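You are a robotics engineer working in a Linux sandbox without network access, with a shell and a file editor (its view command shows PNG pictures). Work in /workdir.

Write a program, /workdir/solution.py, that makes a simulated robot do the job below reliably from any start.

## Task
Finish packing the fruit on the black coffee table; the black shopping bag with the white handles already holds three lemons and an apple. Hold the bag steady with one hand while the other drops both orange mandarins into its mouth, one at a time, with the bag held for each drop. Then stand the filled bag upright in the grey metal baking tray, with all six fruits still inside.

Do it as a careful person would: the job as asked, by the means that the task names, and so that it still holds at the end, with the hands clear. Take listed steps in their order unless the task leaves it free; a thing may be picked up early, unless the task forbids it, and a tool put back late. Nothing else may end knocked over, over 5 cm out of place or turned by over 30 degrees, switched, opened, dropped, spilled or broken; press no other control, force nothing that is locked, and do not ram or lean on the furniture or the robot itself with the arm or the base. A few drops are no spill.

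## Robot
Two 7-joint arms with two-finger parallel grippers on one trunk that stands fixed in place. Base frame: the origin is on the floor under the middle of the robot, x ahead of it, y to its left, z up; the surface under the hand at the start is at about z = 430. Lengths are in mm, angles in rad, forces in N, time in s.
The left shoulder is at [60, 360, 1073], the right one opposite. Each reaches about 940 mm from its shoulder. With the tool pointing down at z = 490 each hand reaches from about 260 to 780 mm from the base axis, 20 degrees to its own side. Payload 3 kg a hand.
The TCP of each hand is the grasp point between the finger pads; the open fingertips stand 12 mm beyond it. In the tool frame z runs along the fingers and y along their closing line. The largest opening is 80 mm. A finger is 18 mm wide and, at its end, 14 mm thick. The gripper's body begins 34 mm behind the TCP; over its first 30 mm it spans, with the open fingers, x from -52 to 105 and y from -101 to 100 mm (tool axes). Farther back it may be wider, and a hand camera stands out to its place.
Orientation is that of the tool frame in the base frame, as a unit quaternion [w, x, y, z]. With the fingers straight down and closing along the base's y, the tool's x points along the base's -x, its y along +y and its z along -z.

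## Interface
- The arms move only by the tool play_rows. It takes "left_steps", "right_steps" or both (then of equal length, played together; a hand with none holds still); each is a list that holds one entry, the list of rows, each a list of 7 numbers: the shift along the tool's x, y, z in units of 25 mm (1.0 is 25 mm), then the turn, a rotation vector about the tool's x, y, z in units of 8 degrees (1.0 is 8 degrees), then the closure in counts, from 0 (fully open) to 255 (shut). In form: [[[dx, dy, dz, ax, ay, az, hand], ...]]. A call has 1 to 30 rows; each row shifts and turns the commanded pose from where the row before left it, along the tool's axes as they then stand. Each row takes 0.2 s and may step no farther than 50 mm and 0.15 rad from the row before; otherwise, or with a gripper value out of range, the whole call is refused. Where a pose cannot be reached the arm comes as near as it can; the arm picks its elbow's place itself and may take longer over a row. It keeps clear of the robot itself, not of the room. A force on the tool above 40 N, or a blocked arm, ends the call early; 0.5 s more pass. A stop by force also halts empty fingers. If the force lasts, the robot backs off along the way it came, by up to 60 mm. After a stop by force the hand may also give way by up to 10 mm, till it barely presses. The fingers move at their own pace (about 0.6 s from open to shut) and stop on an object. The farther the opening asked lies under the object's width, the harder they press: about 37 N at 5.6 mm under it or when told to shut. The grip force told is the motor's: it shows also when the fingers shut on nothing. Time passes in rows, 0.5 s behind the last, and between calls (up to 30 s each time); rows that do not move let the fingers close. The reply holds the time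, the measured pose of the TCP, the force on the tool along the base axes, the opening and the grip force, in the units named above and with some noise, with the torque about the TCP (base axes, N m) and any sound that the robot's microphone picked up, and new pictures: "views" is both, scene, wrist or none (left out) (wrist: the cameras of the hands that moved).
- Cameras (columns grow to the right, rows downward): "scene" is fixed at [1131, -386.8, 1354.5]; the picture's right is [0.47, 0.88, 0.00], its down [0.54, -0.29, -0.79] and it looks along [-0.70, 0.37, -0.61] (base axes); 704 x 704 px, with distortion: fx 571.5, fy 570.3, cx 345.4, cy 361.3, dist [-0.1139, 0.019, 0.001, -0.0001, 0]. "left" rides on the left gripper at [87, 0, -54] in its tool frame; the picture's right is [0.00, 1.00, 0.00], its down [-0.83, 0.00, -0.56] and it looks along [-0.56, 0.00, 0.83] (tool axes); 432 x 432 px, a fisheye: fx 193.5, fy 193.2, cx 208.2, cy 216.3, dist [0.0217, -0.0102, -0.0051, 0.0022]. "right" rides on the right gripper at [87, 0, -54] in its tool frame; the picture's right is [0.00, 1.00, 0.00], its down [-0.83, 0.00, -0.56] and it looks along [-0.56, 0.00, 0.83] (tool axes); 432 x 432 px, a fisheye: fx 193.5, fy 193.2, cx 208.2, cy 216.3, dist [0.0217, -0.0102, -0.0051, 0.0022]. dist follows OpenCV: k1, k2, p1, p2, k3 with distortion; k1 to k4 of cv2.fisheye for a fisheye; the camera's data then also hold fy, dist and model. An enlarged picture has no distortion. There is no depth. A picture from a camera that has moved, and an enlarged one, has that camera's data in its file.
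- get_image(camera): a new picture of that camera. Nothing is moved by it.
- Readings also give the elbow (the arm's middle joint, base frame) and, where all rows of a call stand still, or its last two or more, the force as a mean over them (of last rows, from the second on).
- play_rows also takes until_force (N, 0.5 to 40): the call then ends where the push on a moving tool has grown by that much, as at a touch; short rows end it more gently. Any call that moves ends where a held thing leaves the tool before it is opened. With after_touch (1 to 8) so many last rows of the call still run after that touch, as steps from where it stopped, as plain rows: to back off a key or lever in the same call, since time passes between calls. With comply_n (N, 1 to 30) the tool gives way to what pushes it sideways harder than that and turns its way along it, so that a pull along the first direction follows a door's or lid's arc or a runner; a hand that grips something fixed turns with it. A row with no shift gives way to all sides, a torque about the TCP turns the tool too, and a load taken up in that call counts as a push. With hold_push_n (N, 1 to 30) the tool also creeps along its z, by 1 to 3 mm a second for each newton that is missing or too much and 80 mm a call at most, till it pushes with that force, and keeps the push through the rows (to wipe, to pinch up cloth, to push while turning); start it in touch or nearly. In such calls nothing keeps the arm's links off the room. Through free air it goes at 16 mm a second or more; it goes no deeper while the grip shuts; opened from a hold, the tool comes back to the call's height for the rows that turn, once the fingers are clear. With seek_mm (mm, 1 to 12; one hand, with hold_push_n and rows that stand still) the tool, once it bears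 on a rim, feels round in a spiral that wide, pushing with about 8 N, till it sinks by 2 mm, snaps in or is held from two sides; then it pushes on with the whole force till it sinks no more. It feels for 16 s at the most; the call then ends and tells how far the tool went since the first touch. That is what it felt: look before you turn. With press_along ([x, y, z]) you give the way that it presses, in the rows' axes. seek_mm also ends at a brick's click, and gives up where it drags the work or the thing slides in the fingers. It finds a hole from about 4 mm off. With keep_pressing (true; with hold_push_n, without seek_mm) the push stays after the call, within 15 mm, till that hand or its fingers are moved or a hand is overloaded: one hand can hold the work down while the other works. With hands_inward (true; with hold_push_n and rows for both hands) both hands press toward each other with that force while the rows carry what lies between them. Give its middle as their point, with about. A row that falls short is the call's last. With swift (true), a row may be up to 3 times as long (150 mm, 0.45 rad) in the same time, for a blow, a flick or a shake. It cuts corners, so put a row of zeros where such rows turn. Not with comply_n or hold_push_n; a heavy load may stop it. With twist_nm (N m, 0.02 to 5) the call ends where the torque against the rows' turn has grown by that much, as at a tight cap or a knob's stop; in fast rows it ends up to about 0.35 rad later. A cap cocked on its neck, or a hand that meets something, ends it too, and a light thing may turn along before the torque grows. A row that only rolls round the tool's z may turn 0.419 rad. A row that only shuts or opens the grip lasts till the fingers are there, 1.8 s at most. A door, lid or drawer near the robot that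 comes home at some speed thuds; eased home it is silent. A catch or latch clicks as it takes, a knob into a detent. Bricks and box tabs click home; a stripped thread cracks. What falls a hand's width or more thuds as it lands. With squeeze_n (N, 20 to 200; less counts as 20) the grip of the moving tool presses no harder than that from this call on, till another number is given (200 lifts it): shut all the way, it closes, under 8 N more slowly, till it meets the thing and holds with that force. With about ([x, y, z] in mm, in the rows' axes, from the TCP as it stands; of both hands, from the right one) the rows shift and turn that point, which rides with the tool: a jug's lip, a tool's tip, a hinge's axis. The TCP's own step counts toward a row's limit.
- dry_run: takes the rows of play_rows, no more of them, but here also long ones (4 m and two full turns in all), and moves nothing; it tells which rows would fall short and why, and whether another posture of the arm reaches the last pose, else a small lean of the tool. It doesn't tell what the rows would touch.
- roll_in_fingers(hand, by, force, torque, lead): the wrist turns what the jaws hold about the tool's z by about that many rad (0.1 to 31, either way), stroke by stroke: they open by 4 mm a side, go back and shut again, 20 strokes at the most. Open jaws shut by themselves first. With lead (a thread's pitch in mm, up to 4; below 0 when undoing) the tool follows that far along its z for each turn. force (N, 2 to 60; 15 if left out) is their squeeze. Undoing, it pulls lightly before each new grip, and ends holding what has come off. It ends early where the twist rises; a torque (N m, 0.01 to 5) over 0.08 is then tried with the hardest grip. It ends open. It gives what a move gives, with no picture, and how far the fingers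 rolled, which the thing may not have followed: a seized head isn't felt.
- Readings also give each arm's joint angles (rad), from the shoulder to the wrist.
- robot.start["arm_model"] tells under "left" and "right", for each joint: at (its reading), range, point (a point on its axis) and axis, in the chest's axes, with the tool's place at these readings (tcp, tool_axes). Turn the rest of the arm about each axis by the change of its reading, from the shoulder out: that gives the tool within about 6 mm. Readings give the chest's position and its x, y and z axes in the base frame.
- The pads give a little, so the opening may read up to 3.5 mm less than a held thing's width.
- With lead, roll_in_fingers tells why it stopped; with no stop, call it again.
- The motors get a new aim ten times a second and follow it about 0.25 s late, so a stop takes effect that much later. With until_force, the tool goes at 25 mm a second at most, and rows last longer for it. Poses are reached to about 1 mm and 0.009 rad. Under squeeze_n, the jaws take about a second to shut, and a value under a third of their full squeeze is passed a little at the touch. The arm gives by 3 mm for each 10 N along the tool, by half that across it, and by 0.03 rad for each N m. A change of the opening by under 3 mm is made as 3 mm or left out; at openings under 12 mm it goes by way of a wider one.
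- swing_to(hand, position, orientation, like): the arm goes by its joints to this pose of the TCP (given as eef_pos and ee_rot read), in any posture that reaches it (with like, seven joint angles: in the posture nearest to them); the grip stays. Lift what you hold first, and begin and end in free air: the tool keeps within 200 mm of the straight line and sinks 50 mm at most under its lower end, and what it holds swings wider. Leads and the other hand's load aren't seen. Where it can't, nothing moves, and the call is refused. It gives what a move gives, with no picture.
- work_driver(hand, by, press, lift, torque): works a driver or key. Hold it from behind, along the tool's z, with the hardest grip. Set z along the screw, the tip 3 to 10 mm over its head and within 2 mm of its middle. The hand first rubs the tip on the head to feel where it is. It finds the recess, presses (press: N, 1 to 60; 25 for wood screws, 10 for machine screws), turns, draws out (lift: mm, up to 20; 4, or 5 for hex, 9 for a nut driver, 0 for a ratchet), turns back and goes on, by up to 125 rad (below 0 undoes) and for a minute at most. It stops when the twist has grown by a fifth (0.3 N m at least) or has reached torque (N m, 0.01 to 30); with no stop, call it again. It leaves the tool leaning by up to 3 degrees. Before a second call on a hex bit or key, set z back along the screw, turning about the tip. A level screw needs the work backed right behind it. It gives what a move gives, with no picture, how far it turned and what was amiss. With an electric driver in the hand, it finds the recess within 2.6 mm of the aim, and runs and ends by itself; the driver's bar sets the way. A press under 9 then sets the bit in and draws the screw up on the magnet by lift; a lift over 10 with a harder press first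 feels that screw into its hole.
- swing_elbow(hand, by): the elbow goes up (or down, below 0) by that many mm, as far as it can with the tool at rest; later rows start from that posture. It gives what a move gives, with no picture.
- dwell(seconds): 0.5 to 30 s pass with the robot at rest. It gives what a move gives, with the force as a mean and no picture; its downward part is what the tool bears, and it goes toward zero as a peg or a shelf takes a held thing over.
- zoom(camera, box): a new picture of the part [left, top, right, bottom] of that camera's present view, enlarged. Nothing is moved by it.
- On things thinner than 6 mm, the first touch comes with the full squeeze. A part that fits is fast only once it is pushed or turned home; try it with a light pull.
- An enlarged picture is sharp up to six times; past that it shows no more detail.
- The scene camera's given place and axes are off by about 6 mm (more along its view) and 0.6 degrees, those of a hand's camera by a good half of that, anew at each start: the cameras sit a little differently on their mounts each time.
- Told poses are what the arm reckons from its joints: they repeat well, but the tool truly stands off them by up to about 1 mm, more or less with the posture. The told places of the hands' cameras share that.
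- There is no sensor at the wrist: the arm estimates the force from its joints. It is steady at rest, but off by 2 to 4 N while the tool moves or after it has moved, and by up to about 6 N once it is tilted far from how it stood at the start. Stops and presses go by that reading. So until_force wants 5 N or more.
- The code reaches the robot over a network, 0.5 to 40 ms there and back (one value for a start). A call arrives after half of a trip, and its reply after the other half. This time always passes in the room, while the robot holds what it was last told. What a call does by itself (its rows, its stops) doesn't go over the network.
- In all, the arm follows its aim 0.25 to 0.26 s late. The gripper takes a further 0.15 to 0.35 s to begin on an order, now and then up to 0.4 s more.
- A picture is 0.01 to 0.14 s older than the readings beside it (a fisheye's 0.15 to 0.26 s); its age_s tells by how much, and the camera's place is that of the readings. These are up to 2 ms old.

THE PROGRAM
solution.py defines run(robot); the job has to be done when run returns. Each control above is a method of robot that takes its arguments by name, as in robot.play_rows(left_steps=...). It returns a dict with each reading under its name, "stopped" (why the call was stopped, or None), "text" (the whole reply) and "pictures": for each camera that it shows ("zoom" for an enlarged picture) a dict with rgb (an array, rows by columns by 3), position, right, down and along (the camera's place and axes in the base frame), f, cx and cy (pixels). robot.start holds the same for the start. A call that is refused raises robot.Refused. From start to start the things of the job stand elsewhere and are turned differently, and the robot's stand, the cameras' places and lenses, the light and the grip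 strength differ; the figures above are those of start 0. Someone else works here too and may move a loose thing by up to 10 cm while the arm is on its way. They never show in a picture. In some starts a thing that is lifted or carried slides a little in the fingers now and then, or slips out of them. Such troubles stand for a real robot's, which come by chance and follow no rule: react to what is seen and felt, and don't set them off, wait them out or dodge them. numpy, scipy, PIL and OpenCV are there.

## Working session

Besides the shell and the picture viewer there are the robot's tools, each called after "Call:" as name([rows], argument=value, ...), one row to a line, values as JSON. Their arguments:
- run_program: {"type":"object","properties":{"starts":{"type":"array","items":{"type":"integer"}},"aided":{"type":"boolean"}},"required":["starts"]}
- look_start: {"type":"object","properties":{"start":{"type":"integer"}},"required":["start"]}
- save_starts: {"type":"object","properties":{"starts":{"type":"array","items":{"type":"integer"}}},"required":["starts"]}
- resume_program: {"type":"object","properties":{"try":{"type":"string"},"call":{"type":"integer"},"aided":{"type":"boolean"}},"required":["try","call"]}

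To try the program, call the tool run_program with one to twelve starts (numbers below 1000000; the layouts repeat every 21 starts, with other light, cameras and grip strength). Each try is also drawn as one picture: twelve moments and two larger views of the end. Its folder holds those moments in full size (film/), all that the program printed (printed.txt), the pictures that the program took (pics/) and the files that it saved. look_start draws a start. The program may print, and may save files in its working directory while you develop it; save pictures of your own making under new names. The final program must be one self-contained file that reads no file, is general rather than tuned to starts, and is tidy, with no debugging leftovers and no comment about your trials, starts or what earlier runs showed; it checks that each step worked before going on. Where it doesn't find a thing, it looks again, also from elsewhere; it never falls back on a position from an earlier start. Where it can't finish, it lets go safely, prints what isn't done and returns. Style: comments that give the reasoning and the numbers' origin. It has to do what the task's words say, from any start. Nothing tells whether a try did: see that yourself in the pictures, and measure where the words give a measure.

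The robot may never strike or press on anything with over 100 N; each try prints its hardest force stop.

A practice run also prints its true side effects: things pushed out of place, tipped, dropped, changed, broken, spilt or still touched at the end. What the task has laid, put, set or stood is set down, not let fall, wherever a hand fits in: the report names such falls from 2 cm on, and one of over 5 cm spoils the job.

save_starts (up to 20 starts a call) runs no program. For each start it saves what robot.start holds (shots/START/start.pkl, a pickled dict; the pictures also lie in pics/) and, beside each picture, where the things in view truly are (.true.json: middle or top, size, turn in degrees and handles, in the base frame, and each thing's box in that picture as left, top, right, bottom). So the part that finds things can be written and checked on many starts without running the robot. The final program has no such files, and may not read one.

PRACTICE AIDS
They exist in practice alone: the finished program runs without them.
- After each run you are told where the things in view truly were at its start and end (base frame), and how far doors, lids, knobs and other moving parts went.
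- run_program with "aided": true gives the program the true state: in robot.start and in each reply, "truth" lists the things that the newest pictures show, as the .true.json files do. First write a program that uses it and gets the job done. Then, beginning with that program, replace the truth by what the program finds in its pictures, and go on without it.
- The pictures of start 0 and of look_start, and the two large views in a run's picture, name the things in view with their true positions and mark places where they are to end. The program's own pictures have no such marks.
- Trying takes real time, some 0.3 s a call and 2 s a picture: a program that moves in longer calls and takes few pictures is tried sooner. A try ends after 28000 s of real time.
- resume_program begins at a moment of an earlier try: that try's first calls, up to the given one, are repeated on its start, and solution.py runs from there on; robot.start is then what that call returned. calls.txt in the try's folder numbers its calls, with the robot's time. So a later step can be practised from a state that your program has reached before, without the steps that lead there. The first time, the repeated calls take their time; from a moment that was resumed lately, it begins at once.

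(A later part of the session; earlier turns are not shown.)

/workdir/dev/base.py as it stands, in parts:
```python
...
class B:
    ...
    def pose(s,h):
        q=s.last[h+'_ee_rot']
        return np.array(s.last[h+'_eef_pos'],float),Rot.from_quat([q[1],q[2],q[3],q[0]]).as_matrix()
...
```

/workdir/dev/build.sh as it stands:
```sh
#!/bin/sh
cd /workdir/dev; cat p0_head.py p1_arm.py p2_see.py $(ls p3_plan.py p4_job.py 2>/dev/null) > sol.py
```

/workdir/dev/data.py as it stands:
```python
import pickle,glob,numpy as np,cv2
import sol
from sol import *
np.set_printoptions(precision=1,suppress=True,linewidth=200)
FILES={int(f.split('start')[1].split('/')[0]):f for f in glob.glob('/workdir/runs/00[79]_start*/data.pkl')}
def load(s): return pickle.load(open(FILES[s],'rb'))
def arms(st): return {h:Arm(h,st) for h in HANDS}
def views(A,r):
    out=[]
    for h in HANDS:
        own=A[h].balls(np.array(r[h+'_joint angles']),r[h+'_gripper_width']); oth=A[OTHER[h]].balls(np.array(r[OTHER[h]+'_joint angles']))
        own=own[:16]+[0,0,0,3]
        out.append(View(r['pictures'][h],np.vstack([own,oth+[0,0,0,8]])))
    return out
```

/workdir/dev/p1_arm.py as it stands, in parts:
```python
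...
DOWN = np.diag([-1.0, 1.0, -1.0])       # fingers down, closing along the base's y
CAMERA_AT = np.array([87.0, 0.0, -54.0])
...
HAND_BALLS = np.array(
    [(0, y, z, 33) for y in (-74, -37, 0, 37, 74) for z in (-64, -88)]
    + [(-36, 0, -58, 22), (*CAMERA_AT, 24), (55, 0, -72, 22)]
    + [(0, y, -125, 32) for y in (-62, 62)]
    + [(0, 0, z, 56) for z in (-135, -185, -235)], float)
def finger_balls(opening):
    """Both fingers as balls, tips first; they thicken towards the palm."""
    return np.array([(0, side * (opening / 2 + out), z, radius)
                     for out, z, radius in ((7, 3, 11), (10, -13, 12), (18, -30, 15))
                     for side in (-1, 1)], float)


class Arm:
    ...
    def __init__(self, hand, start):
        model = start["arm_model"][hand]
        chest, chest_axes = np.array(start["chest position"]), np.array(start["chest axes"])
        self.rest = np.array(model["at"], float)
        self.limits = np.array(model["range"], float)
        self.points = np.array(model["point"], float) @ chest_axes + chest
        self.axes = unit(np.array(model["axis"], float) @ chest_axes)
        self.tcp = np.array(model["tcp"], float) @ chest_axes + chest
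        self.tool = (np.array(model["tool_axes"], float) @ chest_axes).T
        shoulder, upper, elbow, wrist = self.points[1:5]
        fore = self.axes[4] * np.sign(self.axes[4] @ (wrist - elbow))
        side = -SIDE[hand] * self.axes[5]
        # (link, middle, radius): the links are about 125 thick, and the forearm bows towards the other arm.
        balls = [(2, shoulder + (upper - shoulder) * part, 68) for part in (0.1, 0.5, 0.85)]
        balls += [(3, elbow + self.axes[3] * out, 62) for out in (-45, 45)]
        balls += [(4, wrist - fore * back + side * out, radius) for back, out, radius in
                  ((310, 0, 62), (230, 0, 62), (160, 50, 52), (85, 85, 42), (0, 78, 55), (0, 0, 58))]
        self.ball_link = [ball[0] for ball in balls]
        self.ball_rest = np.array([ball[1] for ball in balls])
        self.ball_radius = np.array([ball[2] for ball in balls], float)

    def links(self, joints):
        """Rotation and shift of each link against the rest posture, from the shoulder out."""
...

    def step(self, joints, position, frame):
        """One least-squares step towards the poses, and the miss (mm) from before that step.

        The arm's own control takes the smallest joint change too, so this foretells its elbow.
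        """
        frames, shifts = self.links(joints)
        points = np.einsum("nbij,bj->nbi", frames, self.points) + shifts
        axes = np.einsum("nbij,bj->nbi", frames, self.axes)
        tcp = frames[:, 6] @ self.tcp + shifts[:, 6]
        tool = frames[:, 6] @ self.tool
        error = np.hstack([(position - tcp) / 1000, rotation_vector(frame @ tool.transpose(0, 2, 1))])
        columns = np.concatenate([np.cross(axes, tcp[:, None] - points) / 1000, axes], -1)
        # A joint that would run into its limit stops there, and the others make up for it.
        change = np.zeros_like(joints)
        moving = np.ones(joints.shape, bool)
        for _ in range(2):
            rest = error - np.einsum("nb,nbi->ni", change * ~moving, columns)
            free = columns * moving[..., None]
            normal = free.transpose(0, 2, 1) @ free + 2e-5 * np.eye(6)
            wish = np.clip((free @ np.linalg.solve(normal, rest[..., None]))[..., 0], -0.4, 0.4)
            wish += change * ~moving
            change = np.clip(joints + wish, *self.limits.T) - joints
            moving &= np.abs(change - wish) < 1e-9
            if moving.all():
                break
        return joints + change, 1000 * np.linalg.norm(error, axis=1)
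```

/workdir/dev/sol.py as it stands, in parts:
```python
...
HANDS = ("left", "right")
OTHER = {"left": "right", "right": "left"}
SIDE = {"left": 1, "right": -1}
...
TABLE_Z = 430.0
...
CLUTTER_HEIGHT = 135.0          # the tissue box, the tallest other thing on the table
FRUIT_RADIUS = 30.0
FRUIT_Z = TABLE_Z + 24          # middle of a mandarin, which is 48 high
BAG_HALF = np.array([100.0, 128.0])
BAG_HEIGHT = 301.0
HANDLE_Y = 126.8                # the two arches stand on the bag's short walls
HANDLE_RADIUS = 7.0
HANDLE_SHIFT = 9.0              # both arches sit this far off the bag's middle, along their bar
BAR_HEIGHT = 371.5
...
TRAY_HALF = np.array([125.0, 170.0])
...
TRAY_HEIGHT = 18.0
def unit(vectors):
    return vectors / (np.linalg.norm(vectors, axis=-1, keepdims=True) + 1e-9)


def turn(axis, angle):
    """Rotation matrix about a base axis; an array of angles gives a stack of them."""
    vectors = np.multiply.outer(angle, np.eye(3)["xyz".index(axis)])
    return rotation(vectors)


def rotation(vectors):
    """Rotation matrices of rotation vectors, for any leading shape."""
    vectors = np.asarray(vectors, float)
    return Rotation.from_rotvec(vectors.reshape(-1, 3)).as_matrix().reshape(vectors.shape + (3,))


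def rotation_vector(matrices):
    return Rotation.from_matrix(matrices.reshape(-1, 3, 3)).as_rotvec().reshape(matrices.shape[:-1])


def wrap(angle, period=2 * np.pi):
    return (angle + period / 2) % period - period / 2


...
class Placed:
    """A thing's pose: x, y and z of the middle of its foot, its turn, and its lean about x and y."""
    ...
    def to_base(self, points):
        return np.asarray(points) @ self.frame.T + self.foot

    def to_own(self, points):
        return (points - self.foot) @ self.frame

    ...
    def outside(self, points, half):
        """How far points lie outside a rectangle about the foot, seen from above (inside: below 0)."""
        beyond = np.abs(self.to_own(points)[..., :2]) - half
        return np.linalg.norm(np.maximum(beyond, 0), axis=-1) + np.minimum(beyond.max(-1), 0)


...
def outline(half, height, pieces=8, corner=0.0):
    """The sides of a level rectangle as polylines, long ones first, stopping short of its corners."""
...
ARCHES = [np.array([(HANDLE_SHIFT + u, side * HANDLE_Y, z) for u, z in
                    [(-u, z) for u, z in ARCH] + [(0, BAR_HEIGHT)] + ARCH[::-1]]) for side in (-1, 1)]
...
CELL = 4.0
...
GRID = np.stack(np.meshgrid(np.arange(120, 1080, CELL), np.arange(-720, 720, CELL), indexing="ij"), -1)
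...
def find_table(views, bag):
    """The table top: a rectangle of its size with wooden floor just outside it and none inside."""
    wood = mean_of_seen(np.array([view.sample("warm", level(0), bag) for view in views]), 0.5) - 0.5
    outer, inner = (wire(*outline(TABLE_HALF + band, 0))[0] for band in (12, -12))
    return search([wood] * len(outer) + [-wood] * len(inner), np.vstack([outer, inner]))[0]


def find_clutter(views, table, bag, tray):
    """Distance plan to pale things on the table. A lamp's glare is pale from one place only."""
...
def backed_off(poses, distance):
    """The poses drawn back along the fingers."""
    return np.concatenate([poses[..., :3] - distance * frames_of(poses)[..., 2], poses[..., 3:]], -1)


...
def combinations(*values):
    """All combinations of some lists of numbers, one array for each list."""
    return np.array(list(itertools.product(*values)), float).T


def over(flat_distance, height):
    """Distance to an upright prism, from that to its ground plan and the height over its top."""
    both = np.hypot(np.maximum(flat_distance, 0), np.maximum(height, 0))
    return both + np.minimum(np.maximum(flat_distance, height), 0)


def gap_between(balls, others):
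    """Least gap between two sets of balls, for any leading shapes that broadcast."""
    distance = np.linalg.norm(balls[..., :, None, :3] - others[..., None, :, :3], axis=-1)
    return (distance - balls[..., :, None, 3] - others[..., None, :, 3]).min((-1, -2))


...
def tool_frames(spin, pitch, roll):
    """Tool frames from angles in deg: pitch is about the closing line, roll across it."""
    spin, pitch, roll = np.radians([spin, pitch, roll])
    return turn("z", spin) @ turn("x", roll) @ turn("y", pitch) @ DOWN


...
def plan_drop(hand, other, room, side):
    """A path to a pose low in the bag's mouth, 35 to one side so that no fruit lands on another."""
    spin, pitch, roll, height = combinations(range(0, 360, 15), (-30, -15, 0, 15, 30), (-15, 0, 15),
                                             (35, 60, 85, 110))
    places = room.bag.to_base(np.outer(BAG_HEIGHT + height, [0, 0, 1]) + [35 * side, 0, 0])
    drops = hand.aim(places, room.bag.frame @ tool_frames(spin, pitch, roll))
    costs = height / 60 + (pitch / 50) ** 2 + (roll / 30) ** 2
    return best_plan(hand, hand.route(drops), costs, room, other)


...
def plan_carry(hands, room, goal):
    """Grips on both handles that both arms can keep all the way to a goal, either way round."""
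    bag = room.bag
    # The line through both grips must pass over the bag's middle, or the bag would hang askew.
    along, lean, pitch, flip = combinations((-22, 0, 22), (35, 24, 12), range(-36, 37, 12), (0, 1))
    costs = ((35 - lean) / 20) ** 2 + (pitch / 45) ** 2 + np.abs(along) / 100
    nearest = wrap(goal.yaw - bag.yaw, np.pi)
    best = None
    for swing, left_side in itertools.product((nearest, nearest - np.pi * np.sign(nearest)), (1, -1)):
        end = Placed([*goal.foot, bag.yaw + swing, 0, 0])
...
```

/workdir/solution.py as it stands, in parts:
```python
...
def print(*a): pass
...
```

```bash
cd /workdir/dev
python3 - <<'E'
s=open('p1_arm.py').read()
a=s.index("    def step(self")
s=s[:a]+'''    def step(self, joints, poses):
        """One least-squares step towards the poses, and the miss (mm) from before that step.

        The arm's own control takes the smallest joint change too, so this foretells its elbow.
        """
        frames, shifts = self.links(joints)
        points = np.einsum("nbij,bj->nbi", frames, self.points) + shifts
        axes = np.einsum("nbij,bj->nbi", frames, self.axes)
        tcp = frames[:, 6] @ self.tcp + shifts[:, 6]
        twist = rotation_vector(poses[..., :3] @ (frames[:, 6] @ self.tool).transpose(0, 2, 1))
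        error = np.hstack([(poses[..., 3] - tcp) / 1000, twist])
        columns = np.concatenate([np.cross(axes, tcp[:, None] - points) / 1000, axes], -1)
        # A joint that would run into its limit stops there, and the others make up for it.
        change, moving = np.zeros_like(joints), np.ones(joints.shape, bool)
        for _ in range(2):
            rest = error - np.einsum("nb,nbi->ni", change * ~moving, columns)
            free = columns * moving[..., None]
            normal = free.transpose(0, 2, 1) @ free + 2e-5 * np.eye(6)
            wish = (free @ np.linalg.solve(normal, rest[..., None]))[..., 0]
            wish = wish / np.maximum(np.abs(wish).max(1, keepdims=True) / 0.5, 1) + change * ~moving
            change = np.clip(joints + wish, *self.limits.T) - joints
            moving &= np.abs(change - wish) < 1e-9
            if moving.all():
                break
        return joints + change, 1000 * np.linalg.norm(error, axis=1)

    def solve(self, poses, swivel):
        """Elbow-up postures for the poses, begun with the upper arm rolled by `swivel`, and misses."""
        way = poses[..., 3] - self.shoulder
        joints = np.tile([0, 0, 0, 1.7, 0, 0.5, 0.0], (len(poses), 1))
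        joints[:, 0] = np.arctan2(way[:, 1], way[:, 0]) * self.axes[0, 2]
        joints[:, 1] = 0.3 - way[:, 2] / 550
        joints[:, 2] = swivel
        # The last joint gets the whole spin at once, the way round that lies within its range.
        tool = self.links(joints)[0][:, 6] @ self.tool
        left_over = tool.transpose(0, 2, 1) @ poses[..., :3]
        spin = np.arctan2(left_over[:, 1, 0] - left_over[:, 0, 1], left_over[:, 0, 0] + left_over[:, 1, 1])
        middle = self.limits[6].mean()
        joints[:, 6] = middle + wrap(spin * np.sign(self.axes[6] @ self.tool[:, 2]) - middle)
        for _ in range(9):
            joints, miss = self.step(joints, poses)
        return joints, miss

'''
s=s.replace("        shoulder, upper, elbow, wrist = self.points[1:5]\n","        shoulder, upper, elbow, wrist = self.points[1:5]\n        self.shoulder = shoulder\n")
open('p1_arm.py','w').write(s)
E
cat > p3_plan.py <<'E'

# ---------------------------------------------------------------- planning
# A tool pose is a 3 x 4 array: the tool's axes as columns, then the TCP. Every action has the same
# form: the arm swings to a pose at travel height, in the posture that the action needs, goes down
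# along straight lines, and comes back the same way.

TRAVEL_Z = 930.0        # a swing may sink by 50; a held mandarin then still clears the handles by 40
HOVER = 100.0           # a hand stops this far before a grip, to look
STAND_FRONT, STAND_Z = 190.0, (675.0, 745.0)    # the plate that carries the arms
SWIVELS = (0.0, -0.6, 0.6)


def make_poses(positions, frames):
    return np.concatenate([frames, np.broadcast_to(positions, frames.shape[:-1])[..., None]], -1)


def moved(poses, shift):
    return make_poses(poses[..., 3] + shift, poses[..., :3])


def backed_off(poses, distance):
    """The poses drawn back along the fingers."""
    return moved(poses, -distance * poses[..., 2])


def descents(*stops):
    """Paths (..., stop, 3, 4) from travel height straight down to the first stop, and on."""
    rise = np.maximum(TRAVEL_Z - stops[0][..., 2, 3], 0)
    return np.stack([moved(stops[0], rise[..., None] * [0, 0, 1]), *stops], -3)


def subdivide(paths, length, angle):
    """The paths in steps of at most so many mm and rad, as many for each, without their start."""
    steps = []
    stops = np.moveaxis(paths, -3, 0)
    for start, end in zip(stops, stops[1:]):
        way = end[..., 3] - start[..., 3]
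        twist = rotation_vector(end[..., :3] @ start[..., :3].swapaxes(-1, -2))
        count = max(np.linalg.norm(way, axis=-1).max() / length, np.linalg.norm(twist, axis=-1).max() / angle)
        for part in np.linspace(0, 1, int(np.ceil(count)) + 1)[1:]:
            steps.append(make_poses(start[..., 3] + part * way, rotation(part * twist) @ start[..., :3]))
    return np.stack(steps or [stops[-1]], -3)


def combinations(*values):
    """All combinations of some lists of numbers, one array for each list."""
    return np.array(list(itertools.product(*values)), float).T


def over(flat_distance, height):
    """Distance to an upright prism, from that to its ground plan and the height over its top."""
    both = np.hypot(np.maximum(flat_distance, 0), np.maximum(height, 0))
    return both + np.minimum(np.maximum(flat_distance, height), 0)


def gap_between(balls, others):
    """Least gap between two sets of balls, for any leading shapes that broadcast."""
    first, second = balls[..., :3], others[..., :3]
    squares = ((first ** 2).sum(-1)[..., :, None] + (second ** 2).sum(-1)[..., None, :]
               - 2 * first @ second.swapaxes(-1, -2))
    return (np.sqrt(np.abs(squares)) - balls[..., :, None, 3] - others[..., None, :, 3]).min((-1, -2))


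class Room(namedtuple("Room", "table bag tray clutter mandarins other_arm", defaults=[None] * 4 + [(), None])):
    """What is known to be in an arm's way."""

    def without(self, mandarin):
        return self._replace(mandarins=[other for other in self.mandarins
                                        if np.linalg.norm(other - mandarin) > FRUIT_RADIUS])

    def clutter_distance(self, points):
        cells = np.round((points[..., :2] - GRID[0, 0]) / CELL).astype(int)
        cells = np.clip(cells, 0, np.array(GRID.shape[:2]) - 1)
        return self.clutter[cells[..., 0], cells[..., 1]]

    def clearance(self, balls):
        """Least gap between an arm's balls and all this."""
        middles, radii = balls[..., :3], balls[..., 3]
        x, z = middles[..., 0], middles[..., 2]
        # The table's height is known far better than any place on it, so less room is needed there.
        gaps = [z - TABLE_Z + 10, over(x - STAND_FRONT, np.abs(z - np.mean(STAND_Z)) - np.ptp(STAND_Z) / 2)]
        gaps += [np.linalg.norm(middles - mandarin, axis=-1) - FRUIT_RADIUS for mandarin in self.mandarins]
        if self.bag:
            gaps.append(over(self.bag.outside(middles, BAG_HALF), self.bag.to_own(middles)[..., 2] - BAG_HEIGHT))
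        if self.tray:
            rim = np.abs(self.tray.outside(middles, TRAY_HALF - 5)) - 5
            gaps.append(over(rim, z - TABLE_Z - TRAY_HEIGHT) + 4)
            gaps.append(over(self.clutter_distance(middles), z - TABLE_Z - CLUTTER_HEIGHT))
        gap = (np.min(gaps, 0) - radii).min(-1)
        if self.bag:
            handles = np.insert(self.bag.to_base(np.vstack(ARCHES)), 3, HANDLE_RADIUS, axis=1)
            gap = np.minimum(gap, gap_between(balls, handles))
        if self.other_arm is not None:
            gap = np.minimum(gap, gap_between(balls, self.other_arm) - 15)
        return gap


def crowding(gap, least, easy):
    """Cost of a gap: none from `easy` up, 1 at `least`, endless below that."""
    return np.where(gap < least, np.inf, (np.maximum(easy - gap, 0) / (easy - least)) ** 2)


def strain(arm, joints, miss, room):
    """Cost of postures: for being near things, near a joint's limit or near a straight elbow."""
    to_limits = np.minimum(joints - arm.limits[:, 0], arm.limits[:, 1] - joints)
    # Far down on the table the shoulder (joint 1) has to go to its limit; the others never need to.
    cost = (3 * crowding(room.clearance(arm.balls(joints)), 8, 35) + crowding(to_limits[..., 1], -0.01, 0.12)
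            + 2 * crowding(np.delete(to_limits, 1, -1).min(-1), 0.08, 0.4)
            + crowding(joints[..., 3], 0.62, 1.1))     # the elbow is straight at 0.47
    return np.where(miss < 2, cost, np.inf)


def rehearse(arm, joints, paths, room):
    """Follow tool paths in the model. Gives each one's worst strain and its joints at every step."""
    steps = subdivide(paths, 45, 0.2)
    track = np.repeat(joints[:, None], steps.shape[1] + 1, 1)
    worst = np.zeros(len(paths))
    for index in range(steps.shape[1]):
        alive = np.isfinite(worst)
        if not alive.any():
            break
        now = before = track[alive, index]
        for _ in range(4):
            now, miss = arm.step(now, steps[alive, index])
        # Where a joint races, the wrist is flipping over, and the real arm may go another way.
        cost = strain(arm, now, miss, room) + 2 * crowding(-np.abs(now - before).max(1), -0.5, -0.25)
        worst[alive] = np.maximum(worst[alive], cost)
        track[alive, index + 1] = now
    return worst, track


Options = namedtuple("Options", "index cost top bottom")


def weigh(arm, joints, paths, costs, room, keep=60):
    """The best ways down some paths, each with its cost and its postures at the top and the bottom."""
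    goals = paths[:, -1]
    # Most are ruled out by the hand's bulk at the goal alone, which needs no joints.
    shape = np.vstack([finger_balls(80), HAND_BALLS])
    middles = goals[:, None, :, 3] + shape[:, :3] @ goals[..., :3].swapaxes(1, 2)
    balls = np.dstack([middles, np.broadcast_to(shape[:, 3], middles.shape[:2])])
    index = np.flatnonzero(room.clearance(balls) >= 8)
    if not len(index):
        return Options(index, np.zeros(0), np.zeros((0, 7)), np.zeros((0, 7)))
    bottom, miss = arm.solve(goals[np.tile(index, len(SWIVELS))], np.repeat(SWIVELS, len(index)))
    index = np.tile(index, len(SWIVELS))
    # Plain postures and short swings are preferred: they are the easiest to foretell.
    cost = costs[index] + 0.2 * (bottom[:, [2, 4]] ** 2).sum(1) + 0.08 * np.abs(bottom - joints).sum(1)
    at_goal = strain(arm, bottom, miss, room)
    order = np.argsort(cost + at_goal)[:keep]
    index, cost, bottom, at_goal = index[order], cost[order], bottom[order], at_goal[order]
    on_the_way, track = rehearse(arm, bottom, paths[index, ::-1], room)
    top = track[:, -1]
    swing = joints + np.linspace(0.1, 1, 10)[:, None, None] * (top - joints)
    cost += np.maximum(at_goal, on_the_way) + 3 * crowding(room.clearance(arm.balls(swing)).min(0), 8, 45)
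    order = np.argsort(cost)[:np.isfinite(cost).sum()]
    return Options(index[order], cost[order], top[order], bottom[order])


Plan = namedtuple("Plan", "cost path top bottom")


def best_plan(arm, joints, paths, costs, room):
    options = weigh(arm, joints, paths, costs, room)
    if not len(options.index):
        return None
    return Plan(options.cost[0], paths[options.index[0]], options.top[0], options.bottom[0])


def tool_frames(spin, pitch, roll):
    """Tool frames from angles in deg: pitch is about the closing line, roll across it."""
    spin, pitch, roll = np.radians([spin, pitch, roll])
    return turn("z", spin) @ turn("x", roll) @ turn("y", pitch) @ DOWN


def plan_pick(arm, joints, room, mandarin, up_in_tool=(0, 0, -1)):
    """A path to the hover pose and on around a mandarin, with the tool best tilted as given."""
    away = (mandarin - arm.shoulder)[:2]
    if np.linalg.norm(away) > 695:
        return None
    spin, pitch, roll = combinations(range(0, 360, 12), range(-40, 41, 8), (-8, 0, 8))
    frames = tool_frames(spin, pitch, roll)
    # The TCP goes 3 above the equator, so that the fingertips stay off the table. At the end of
    # the arm's reach (680) it stays up to 4 higher and 4 nearer; the pads still span the equator.
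    short = np.clip((np.linalg.norm(away) - 665) / 4, 0, 4)
    grips = make_poses(mandarin + [*(-short * unit(away)), 3 + short], frames)
    costs = 2 * ((frames[:, 2] - up_in_tool) ** 2).sum(1) + (roll / 16) ** 2
    return best_plan(arm, joints, descents(backed_off(grips, HOVER), grips), costs, room.without(mandarin))


def plan_drop(arm, joints, room, side):
    """A path to a pose low in the bag's mouth, 35 to one side so that no fruit lands on another."""
    spin, pitch, roll, height = combinations(range(0, 360, 15), (-30, -15, 0, 15, 30), (-15, 0, 15),
                                             (35, 60, 85, 110))
    places = room.bag.to_base(np.outer(BAG_HEIGHT + height, [0, 0, 1]) + [35 * side, 0, 0])
    drops = make_poses(places, room.bag.frame @ tool_frames(spin, pitch, roll))
    return best_plan(arm, joints, descents(drops), height / 60 + (pitch / 50) ** 2 + (roll / 30) ** 2, room)


def plan_look(arm, joints, room, eye, spins):
    """A path that brings the camera to a place, or near it, looking down, at one of some spins (rad)."""
    spin, pitch, back, up = combinations(np.degrees(spins), (24, 10), (0, 70, 140), (0, 60))
    frames = tool_frames(spin, pitch, 0 * spin)
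    eyes = eye + np.outer(up, [0, 0, 1]) + np.outer(back, unit((arm.shoulder - eye) * [1, 1, 0]))
    looks = make_poses(eyes - frames @ CAMERA_AT, frames)
    return best_plan(arm, joints, descents(looks), (24 - pitch) / 30 + back / 70 + up / 100, room)


def handle_grips(bag, side, along, lean, pitch, flip):
    """Grips across the bar of the handle on one side, leaning outwards (angles in deg)."""
    frames = bag.frame @ tool_frames(0 * lean, pitch, -side * lean) @ turn("z", np.pi * flip)
    bar = bag.to_base(np.outer(along, [1, 0, 0]) + [0, side * HANDLE_Y, BAR_HEIGHT])
    # The bar lies 3 behind the TCP, so that an error in height does not put it at the fingertips.
    return backed_off(make_poses(bar, frames), -3)


def plan_hold(arm, joints, room):
    """A path onto the handle on the arm's own side. Pinched straight across, the bag crumples."""
    side = np.sign(room.bag.to_own(arm.shoulder * [1, 3, 1])[1])
    along, lean, pitch, flip = combinations([HANDLE_SHIFT], (35, 28), range(-24, 25, 12), (0, 1))
    grips = handle_grips(room.bag, side, along, lean, pitch, flip)
    costs = (35 - lean) / 7 + (pitch / 40) ** 2
    return best_plan(arm, joints, descents(backed_off(grips, HOVER), grips), costs, room)


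def carried(grips, bag, places):
    """Paths of hands that keep their grips while the bag goes through some places."""
    positions, frames = bag.to_own(grips[..., 3]), bag.frame.T @ grips[..., :3]
    return np.stack([make_poses(place.to_base(positions), place.frame @ frames) for place in places], -3)


def plan_way(room, start, end):
    """Cost and poses of the bag's way, turning early or late, straight or on a bow; or None.

    It goes as low as the things under it allow, so that it has no way to fall if a grip fails.
    """
    part = np.linspace(0, 1, 11)
    shell = np.vstack(outline(BAG_HALF, 0))
    sideways = unit(np.cross([0, 0, 1], end.foot - start.foot))
    best = None
    for (begin, finish), bow in itertools.product(((0, 1), (0, 0.6), (0.3, 0.8), (0.5, 1)), (0, -50, 50)):
        feet = start.foot + np.outer(part, end.foot - start.foot) + np.outer(bow * np.sin(np.pi * part), sideways)
        yaws = start.yaw + (end.yaw - start.yaw) * np.clip((part - begin) / (finish - begin), 0, 1)
        places = [Placed([x, y, TABLE_Z, yaw, 0, 0]) for (x, y, _), yaw in zip(feet, yaws)]
        swept = np.array([place.to_base(shell) for place in places[1:]])
        # The clutter's plan is drawn about 10 too large.
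        gap = min(room.clutter_distance(swept).min() + 10, swept[..., 0].min() - STAND_FRONT)
        over_fruit = any(place.outside(mandarin, BAG_HALF) < FRUIT_RADIUS + 12
                         for place in places[1:] for mandarin in room.mandarins)
        height = TABLE_Z + 15 + (2 * (FRUIT_Z - TABLE_Z) if over_fruit else TRAY_HEIGHT)
        cost = crowding(gap, 8, 50) + over_fruit + abs(bow) / 200 + 0.1 * (1 - finish + begin)
        if cost < (best[0] if best else np.inf):
            best = cost, [Placed([*place.foot[:2], height, *place.pose[3:]]) for place in places]
    return best


Carry = namedtuple("Carry", "cost end plans")


def plan_carry(arms, joints, room, goal):
    """Grips on both handles that both arms can keep all the way to a goal, either way round."""
    bag = room.bag
    along, lean, pitch, flip = combinations((-22, 0, 22), (35, 24, 12), range(-36, 37, 12), (0, 1))
    costs = ((35 - lean) / 20) ** 2 + (pitch / 45) ** 2 + np.abs(along) / 100
    nearest = wrap(goal.yaw - bag.yaw, np.pi)
    best = None
    for swing, left_side in itertools.product((nearest, nearest - np.copysign(np.pi, nearest)), (1, -1)):
        end = Placed([*goal.foot, bag.yaw + swing, 0, 0])
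        sides = {"left": left_side, "right": -left_side}
        crossed = any(place.frame[1, 1] * left_side < -0.6 for place in (bag, end))
        found = None if crossed or abs(swing) > np.radians(135) else plan_way(room, bag, end)
        if not found:
            continue
        options = {}
        for hand, arm in arms.items():
            grips = handle_grips(bag, sides[hand], along, lean, pitch, flip)
            paths = descents(backed_off(grips, HOVER), grips)
            down = weigh(arm, joints[hand], paths, costs, room, keep=300)
            if len(down.index):
                onward = carried(grips[down.index], bag, [bag, *found[1], end])
                onward = np.concatenate([onward, backed_off(onward[:, -1:], HOVER)], 1)
                cost, track = rehearse(arm, down.bottom, onward, Room())
                moments = np.linspace(0, track.shape[1] - 1, 12).astype(int)
                options[hand] = down._replace(cost=down.cost + cost), paths, track[:, moments]
        # The line through both grips must pass over the bag's middle, or the bag would hang askew.
        for shift in set(along) if len(options) == 2 else ():
            picks, costs_of, balls = {}, {}, {}
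            for hand, (down, _, track) in options.items():
                cost = np.where(along[down.index] == shift * SIDE[hand], down.cost, np.inf)
                picks[hand] = np.argsort(cost)[:25]
                costs_of[hand], balls[hand] = cost[picks[hand]], arms[hand].balls(track[picks[hand]])
            gaps = gap_between(balls["left"][:, None], balls["right"][None]).min(-1)
            total = found[0] + costs_of["left"][:, None] + costs_of["right"][None] + 3 * crowding(gaps, 20, 80)
            pair = np.unravel_index(total.argmin(), total.shape)
            if total[pair] < (best.cost if best else np.inf):
                plans = {}
                for hand, choice in zip(HANDS, pair):
                    (down, paths, _), pick = options[hand], picks[hand][choice]
                    plans[hand] = Plan(down.cost[pick], paths[down.index[pick]], down.top[pick], down.bottom[pick])
                best = Carry(total[pair], end, plans)
                plan_carry.info = gaps[pair], found[0], plans["left"].cost, plans["right"].cost, np.degrees(swing), shift
    return best

E
./build.sh; cat > tplan.py <<'E'
from data import *
import time,sys
def desc(p):
    g=p[-1]; return 'z%s x%s'%((g[:,2]*57).round()[:2],(g[:2,0]).round(1))
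def qs(q): return np.array2string(q,precision=1)
def setup(s):
    d=load(s); A=arms(d['start']); T=d['T']; tb=T['shopping bag'][0]; tt=T['baking sheet'][0]
    V=views(A,d['survey']); bag=Placed([*tb['centre'][:2],430,np.radians(tb['yaw']),0,0]); tray=Placed([*tt['centre'][:2],430,np.radians(tt['yaw']+90),0,0])
    ta=find_table(V,bag); ms=[np.array(c) for c in {tuple(t['centre']) for t in T['mandarin']}]
    room=Room(ta,bag,tray,find_clutter(V,ta,bag,tray),ms); r=d['survey']
    return room,A,{h:np.array(r[h+'_joint angles']) for h in HANDS}
if __name__=='__main__':
  for s in map(int,sys.argv[1:]):
    room,A,Q=setup(s); ho='left' if room.bag.foot[1]>0 else 'right'; dr=OTHER[ho]; print('---',s); t0=time.time()
    def show(name,h,p):
        if p is None: print(' ',name,'NONE'); return
        print(' ',name,'%.1f'%p.cost,p.path[-1][:,3].round(),desc(p.path),qs(p.bottom),'gap %.0f'%room._replace(mandarins=[]).clearance(A[h].balls(p.bottom)))
    hp=plan_hold(A[ho],Q[ho],room._replace(other_arm=A[dr].balls(Q[dr]))); rh=room._replace(other_arm=A[ho].balls(hp.bottom))
    for i,m in enumerate(room.mandarins):
        p=plan_pick(A[dr],Q[dr],rh,m)
        if p is None or p.cost>2.5: show('pick',dr,p); show('  other',ho,plan_pick(A[ho],Q[ho],room._replace(other_arm=A[dr].balls(Q[dr])),m))
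        p=plan_drop(A[dr],p.top if p else Q[dr],rh,2*i-1)
        if p is None or p.cost>2.5: show('drop',dr,p)
    t=time.time(); c=plan_carry(A,Q,room._replace(mandarins=[]),Placed([*room.tray.foot[:2],434,room.tray.yaw,0,0]))
    if c: print('  carry %.1f'%c.cost,np.array(plan_carry.info),desc(c.plans['left'].path),'|',desc(c.plans['right'].path),'%.1fs %.1fs'%(t-t0,time.time()-t))
    else: print('  carry NONE')
E
python3 tplan.py $(seq 0 20)
```

```text
--- 0
  drop 2.8 [406. 180. 841.] z[-14.  25.] x[ 0.4 -0.8] [ 0.4  0.6  0.5  2.   0.4  0.4 -1.6] gap 36
  carry 3.6 [127.    0.    1.8   1.8  -9.   22. ] z[-12. -32.] x[-1.   0.1] | z[ 0. 23.] x[-1.  0.] 1.3s 1.6s
--- 1
  carry 2.4 [136.3   0.    1.3   1.1   7.    0. ] z[  0. -33.] x[-1.  0.] | z[ 0. 33.] x[-1.  0.] 1.4s 1.7s
--- 2
  carry 2.3 [136.3   0.    1.2   1.1  -7.    0. ] z[  0. -33.] x[-1.  0.] | z[ 0. 33.] x[-1.  0.] 1.0s 1.7s
--- 3
  carry 2.4 [136.3   0.    1.3   1.1   0.    0. ] z[  0. -33.] x[-1.  0.] | z[ 0. 33.] x[-1.  0.] 1.2s 1.8s
--- 4
  carry 4.4 [61.5  0.   2.9  1.2 89.   0. ] z[-12. -12.] x[ 1. -0.] | z[ 0. 33.] x[-1.  0.] 1.2s 3.1s
--- 5
  carry 3.2 [101.5   0.    1.8   1.3  67.    0. ] z[-12. -23.] x[-1.   0.1] | z[ 0. 23.] x[-1.  0.] 1.7s 3.3s
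--- 6
  carry 5.0 [50.5  0.   2.6  1.7 84.  22. ] z[-23. -21.] x[-0.9  0.2] | z[12. 23.] x[-1.   0.1] 1.3s 3.2s
--- 7
  pick NONE
    other 3.2 [598. 227. 457.] z[-28. -12.] x[0.8 0.3] [ 0.   1.6  0.2  1.   0.1  1.  -2.7] gap 13
  carry 2.3 [136.3   0.    1.2   1.1   8.    0. ] z[  0. -33.] x[-1.  0.] | z[ 0. 33.] x[-1.  0.] 1.0s 1.9s
--- 8
  pick NONE
    other 1.2 [605. -89. 457.] z[ 11. -12.] x[-0.6  0.7] [ 0.7  1.6 -0.3  1.3 -0.   0.3  1.6] gap 23
  drop NONE
  pick NONE
    other 1.1 [ 522. -185.  457.] z[ 7. -3.] x[-0.9  0.4] [ 0.5  1.4 -0.1  1.8  0.2 -0.1  0.7] gap 22
  carry 2.1 [136.3   0.    1.1   1.1   6.    0. ] z[ -0. -33.] x[-1.  0.] | z[ 0. 33.] x[-1.  0.] 1.0s 1.8s
--- 9
  carry 2.3 [136.3   0.    1.2   1.1   0.    0. ] z[  0. -33.] x[-1.  0.] | z[ 0. 33.] x[-1.  0.] 1.0s 1.7s
--- 10
  carry 2.3 [136.3   0.    1.2   1.1  -6.    0. ] z[  0. -33.] x[-1.  0.] | z[ 0. 33.] x[-1.  0.] 1.5s 1.8s
--- 11
  carry 2.4 [136.3   0.    1.3   1.1   0.    0. ] z[  0. -33.] x[-1.  0.] | z[ 0. 33.] x[-1.  0.] 1.0s 1.7s
--- 12
  carry 5.9 [46.8  0.   3.2  1.8 96.  22. ] z[-12. -12.] x[ 1. -0.] | z[12. 23.] x[-1.   0.1] 1.4s 3.2s
--- 13
  drop 2.7 [368. 230. 816.] z[-10.  18.] x[-0.3 -0.9] [ 0.7  0.7  0.3  1.9  0.3  0.4 -0.5] gap 22
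  carry 7.2 [68.9  0.1  4.6  2.5 99.  22. ] z[-23. -11.] x[ 0.9 -0.1] | z[-12.  32.] x[-1.  -0.1] 1.3s 3.4s
--- 14
  carry 2.3 [136.3   0.    1.2   1.1 -15.    0. ] z[  0. -33.] x[-1.  0.] | z[ 0. 33.] x[-1.  0.] 1.0s 1.3s
--- 15
  pick NONE
    other 1.6 [586. 106. 457.] z[ 7. 22.] x[0.3 0.9] [ 0.8  1.6 -0.3  1.3 -0.1  0.5 -1. ] gap 23
  carry 6.4 [75.3  0.   3.6  2.8 92.  22. ] z[-23. -21.] x[-0.9  0.2] | z[12. 12.] x[-1.  0.] 0.8s 2.4s
--- 16
  pick 2.5 [667. -62. 461.] z[ 3. 30.] x[0.1 0.8] [0.3 1.7 0.1 0.9 1.  0.5 1.1] gap 28
    other NONE
  carry 2.5 [136.3   0.    1.3   1.2   0.    0. ] z[  0. -33.] x[-1.  0.] | z[ 0. 33.] x[-1.  0.] 0.8s 1.1s
--- 17
  carry 6.3 [ 46.2   0.    3.8   1.6 105.   22. ] z[-23. -11.] x[ 0.9 -0.1] | z[ 0. 23.] x[-1.  0.] 0.8s 2.8s
--- 18
  pick 3.2 [301.  41. 457.] z[-15.  26.] x[ 0.4 -0.7] [ 0.2  1.6  0.5  1.9  0.  -0.2 -1.9] gap 13
    other 4.8 [301.  41. 457.] z[-15.  26.] x[ 0.4 -0.7] [ 0.8  1.4  0.1  1.7 -0.3  0.6 -3. ] gap 12
  drop 2.6 [391. 230. 841.] z[-14.  25.] x[ 0.4 -0.8] [ 0.6  0.7  0.5  1.9  0.4  0.5 -1.5] gap 36
  carry 6.0 [ 68.3   0.    4.3   1.6 102.   22. ] z[-23. -11.] x[ 0.9 -0.1] | z[ 0. 23.] x[-1.  0.] 1.3s 3.3s
--- 19
  carry 5.5 [118.8   0.    3.9   1.6 -36.    0. ] z[ 12. -32.] x[-1.  -0.1] | z[ 0. 23.] x[-1.  0.] 1.1s 1.8s
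--- 20
  carry 2.4 [136.3   0.    1.3   1.1   0.    0. ] z[  0. -33.] x[-1.  0.] | z[ 0. 33.] x[-1.  0.] 0.9s 1.6s
```

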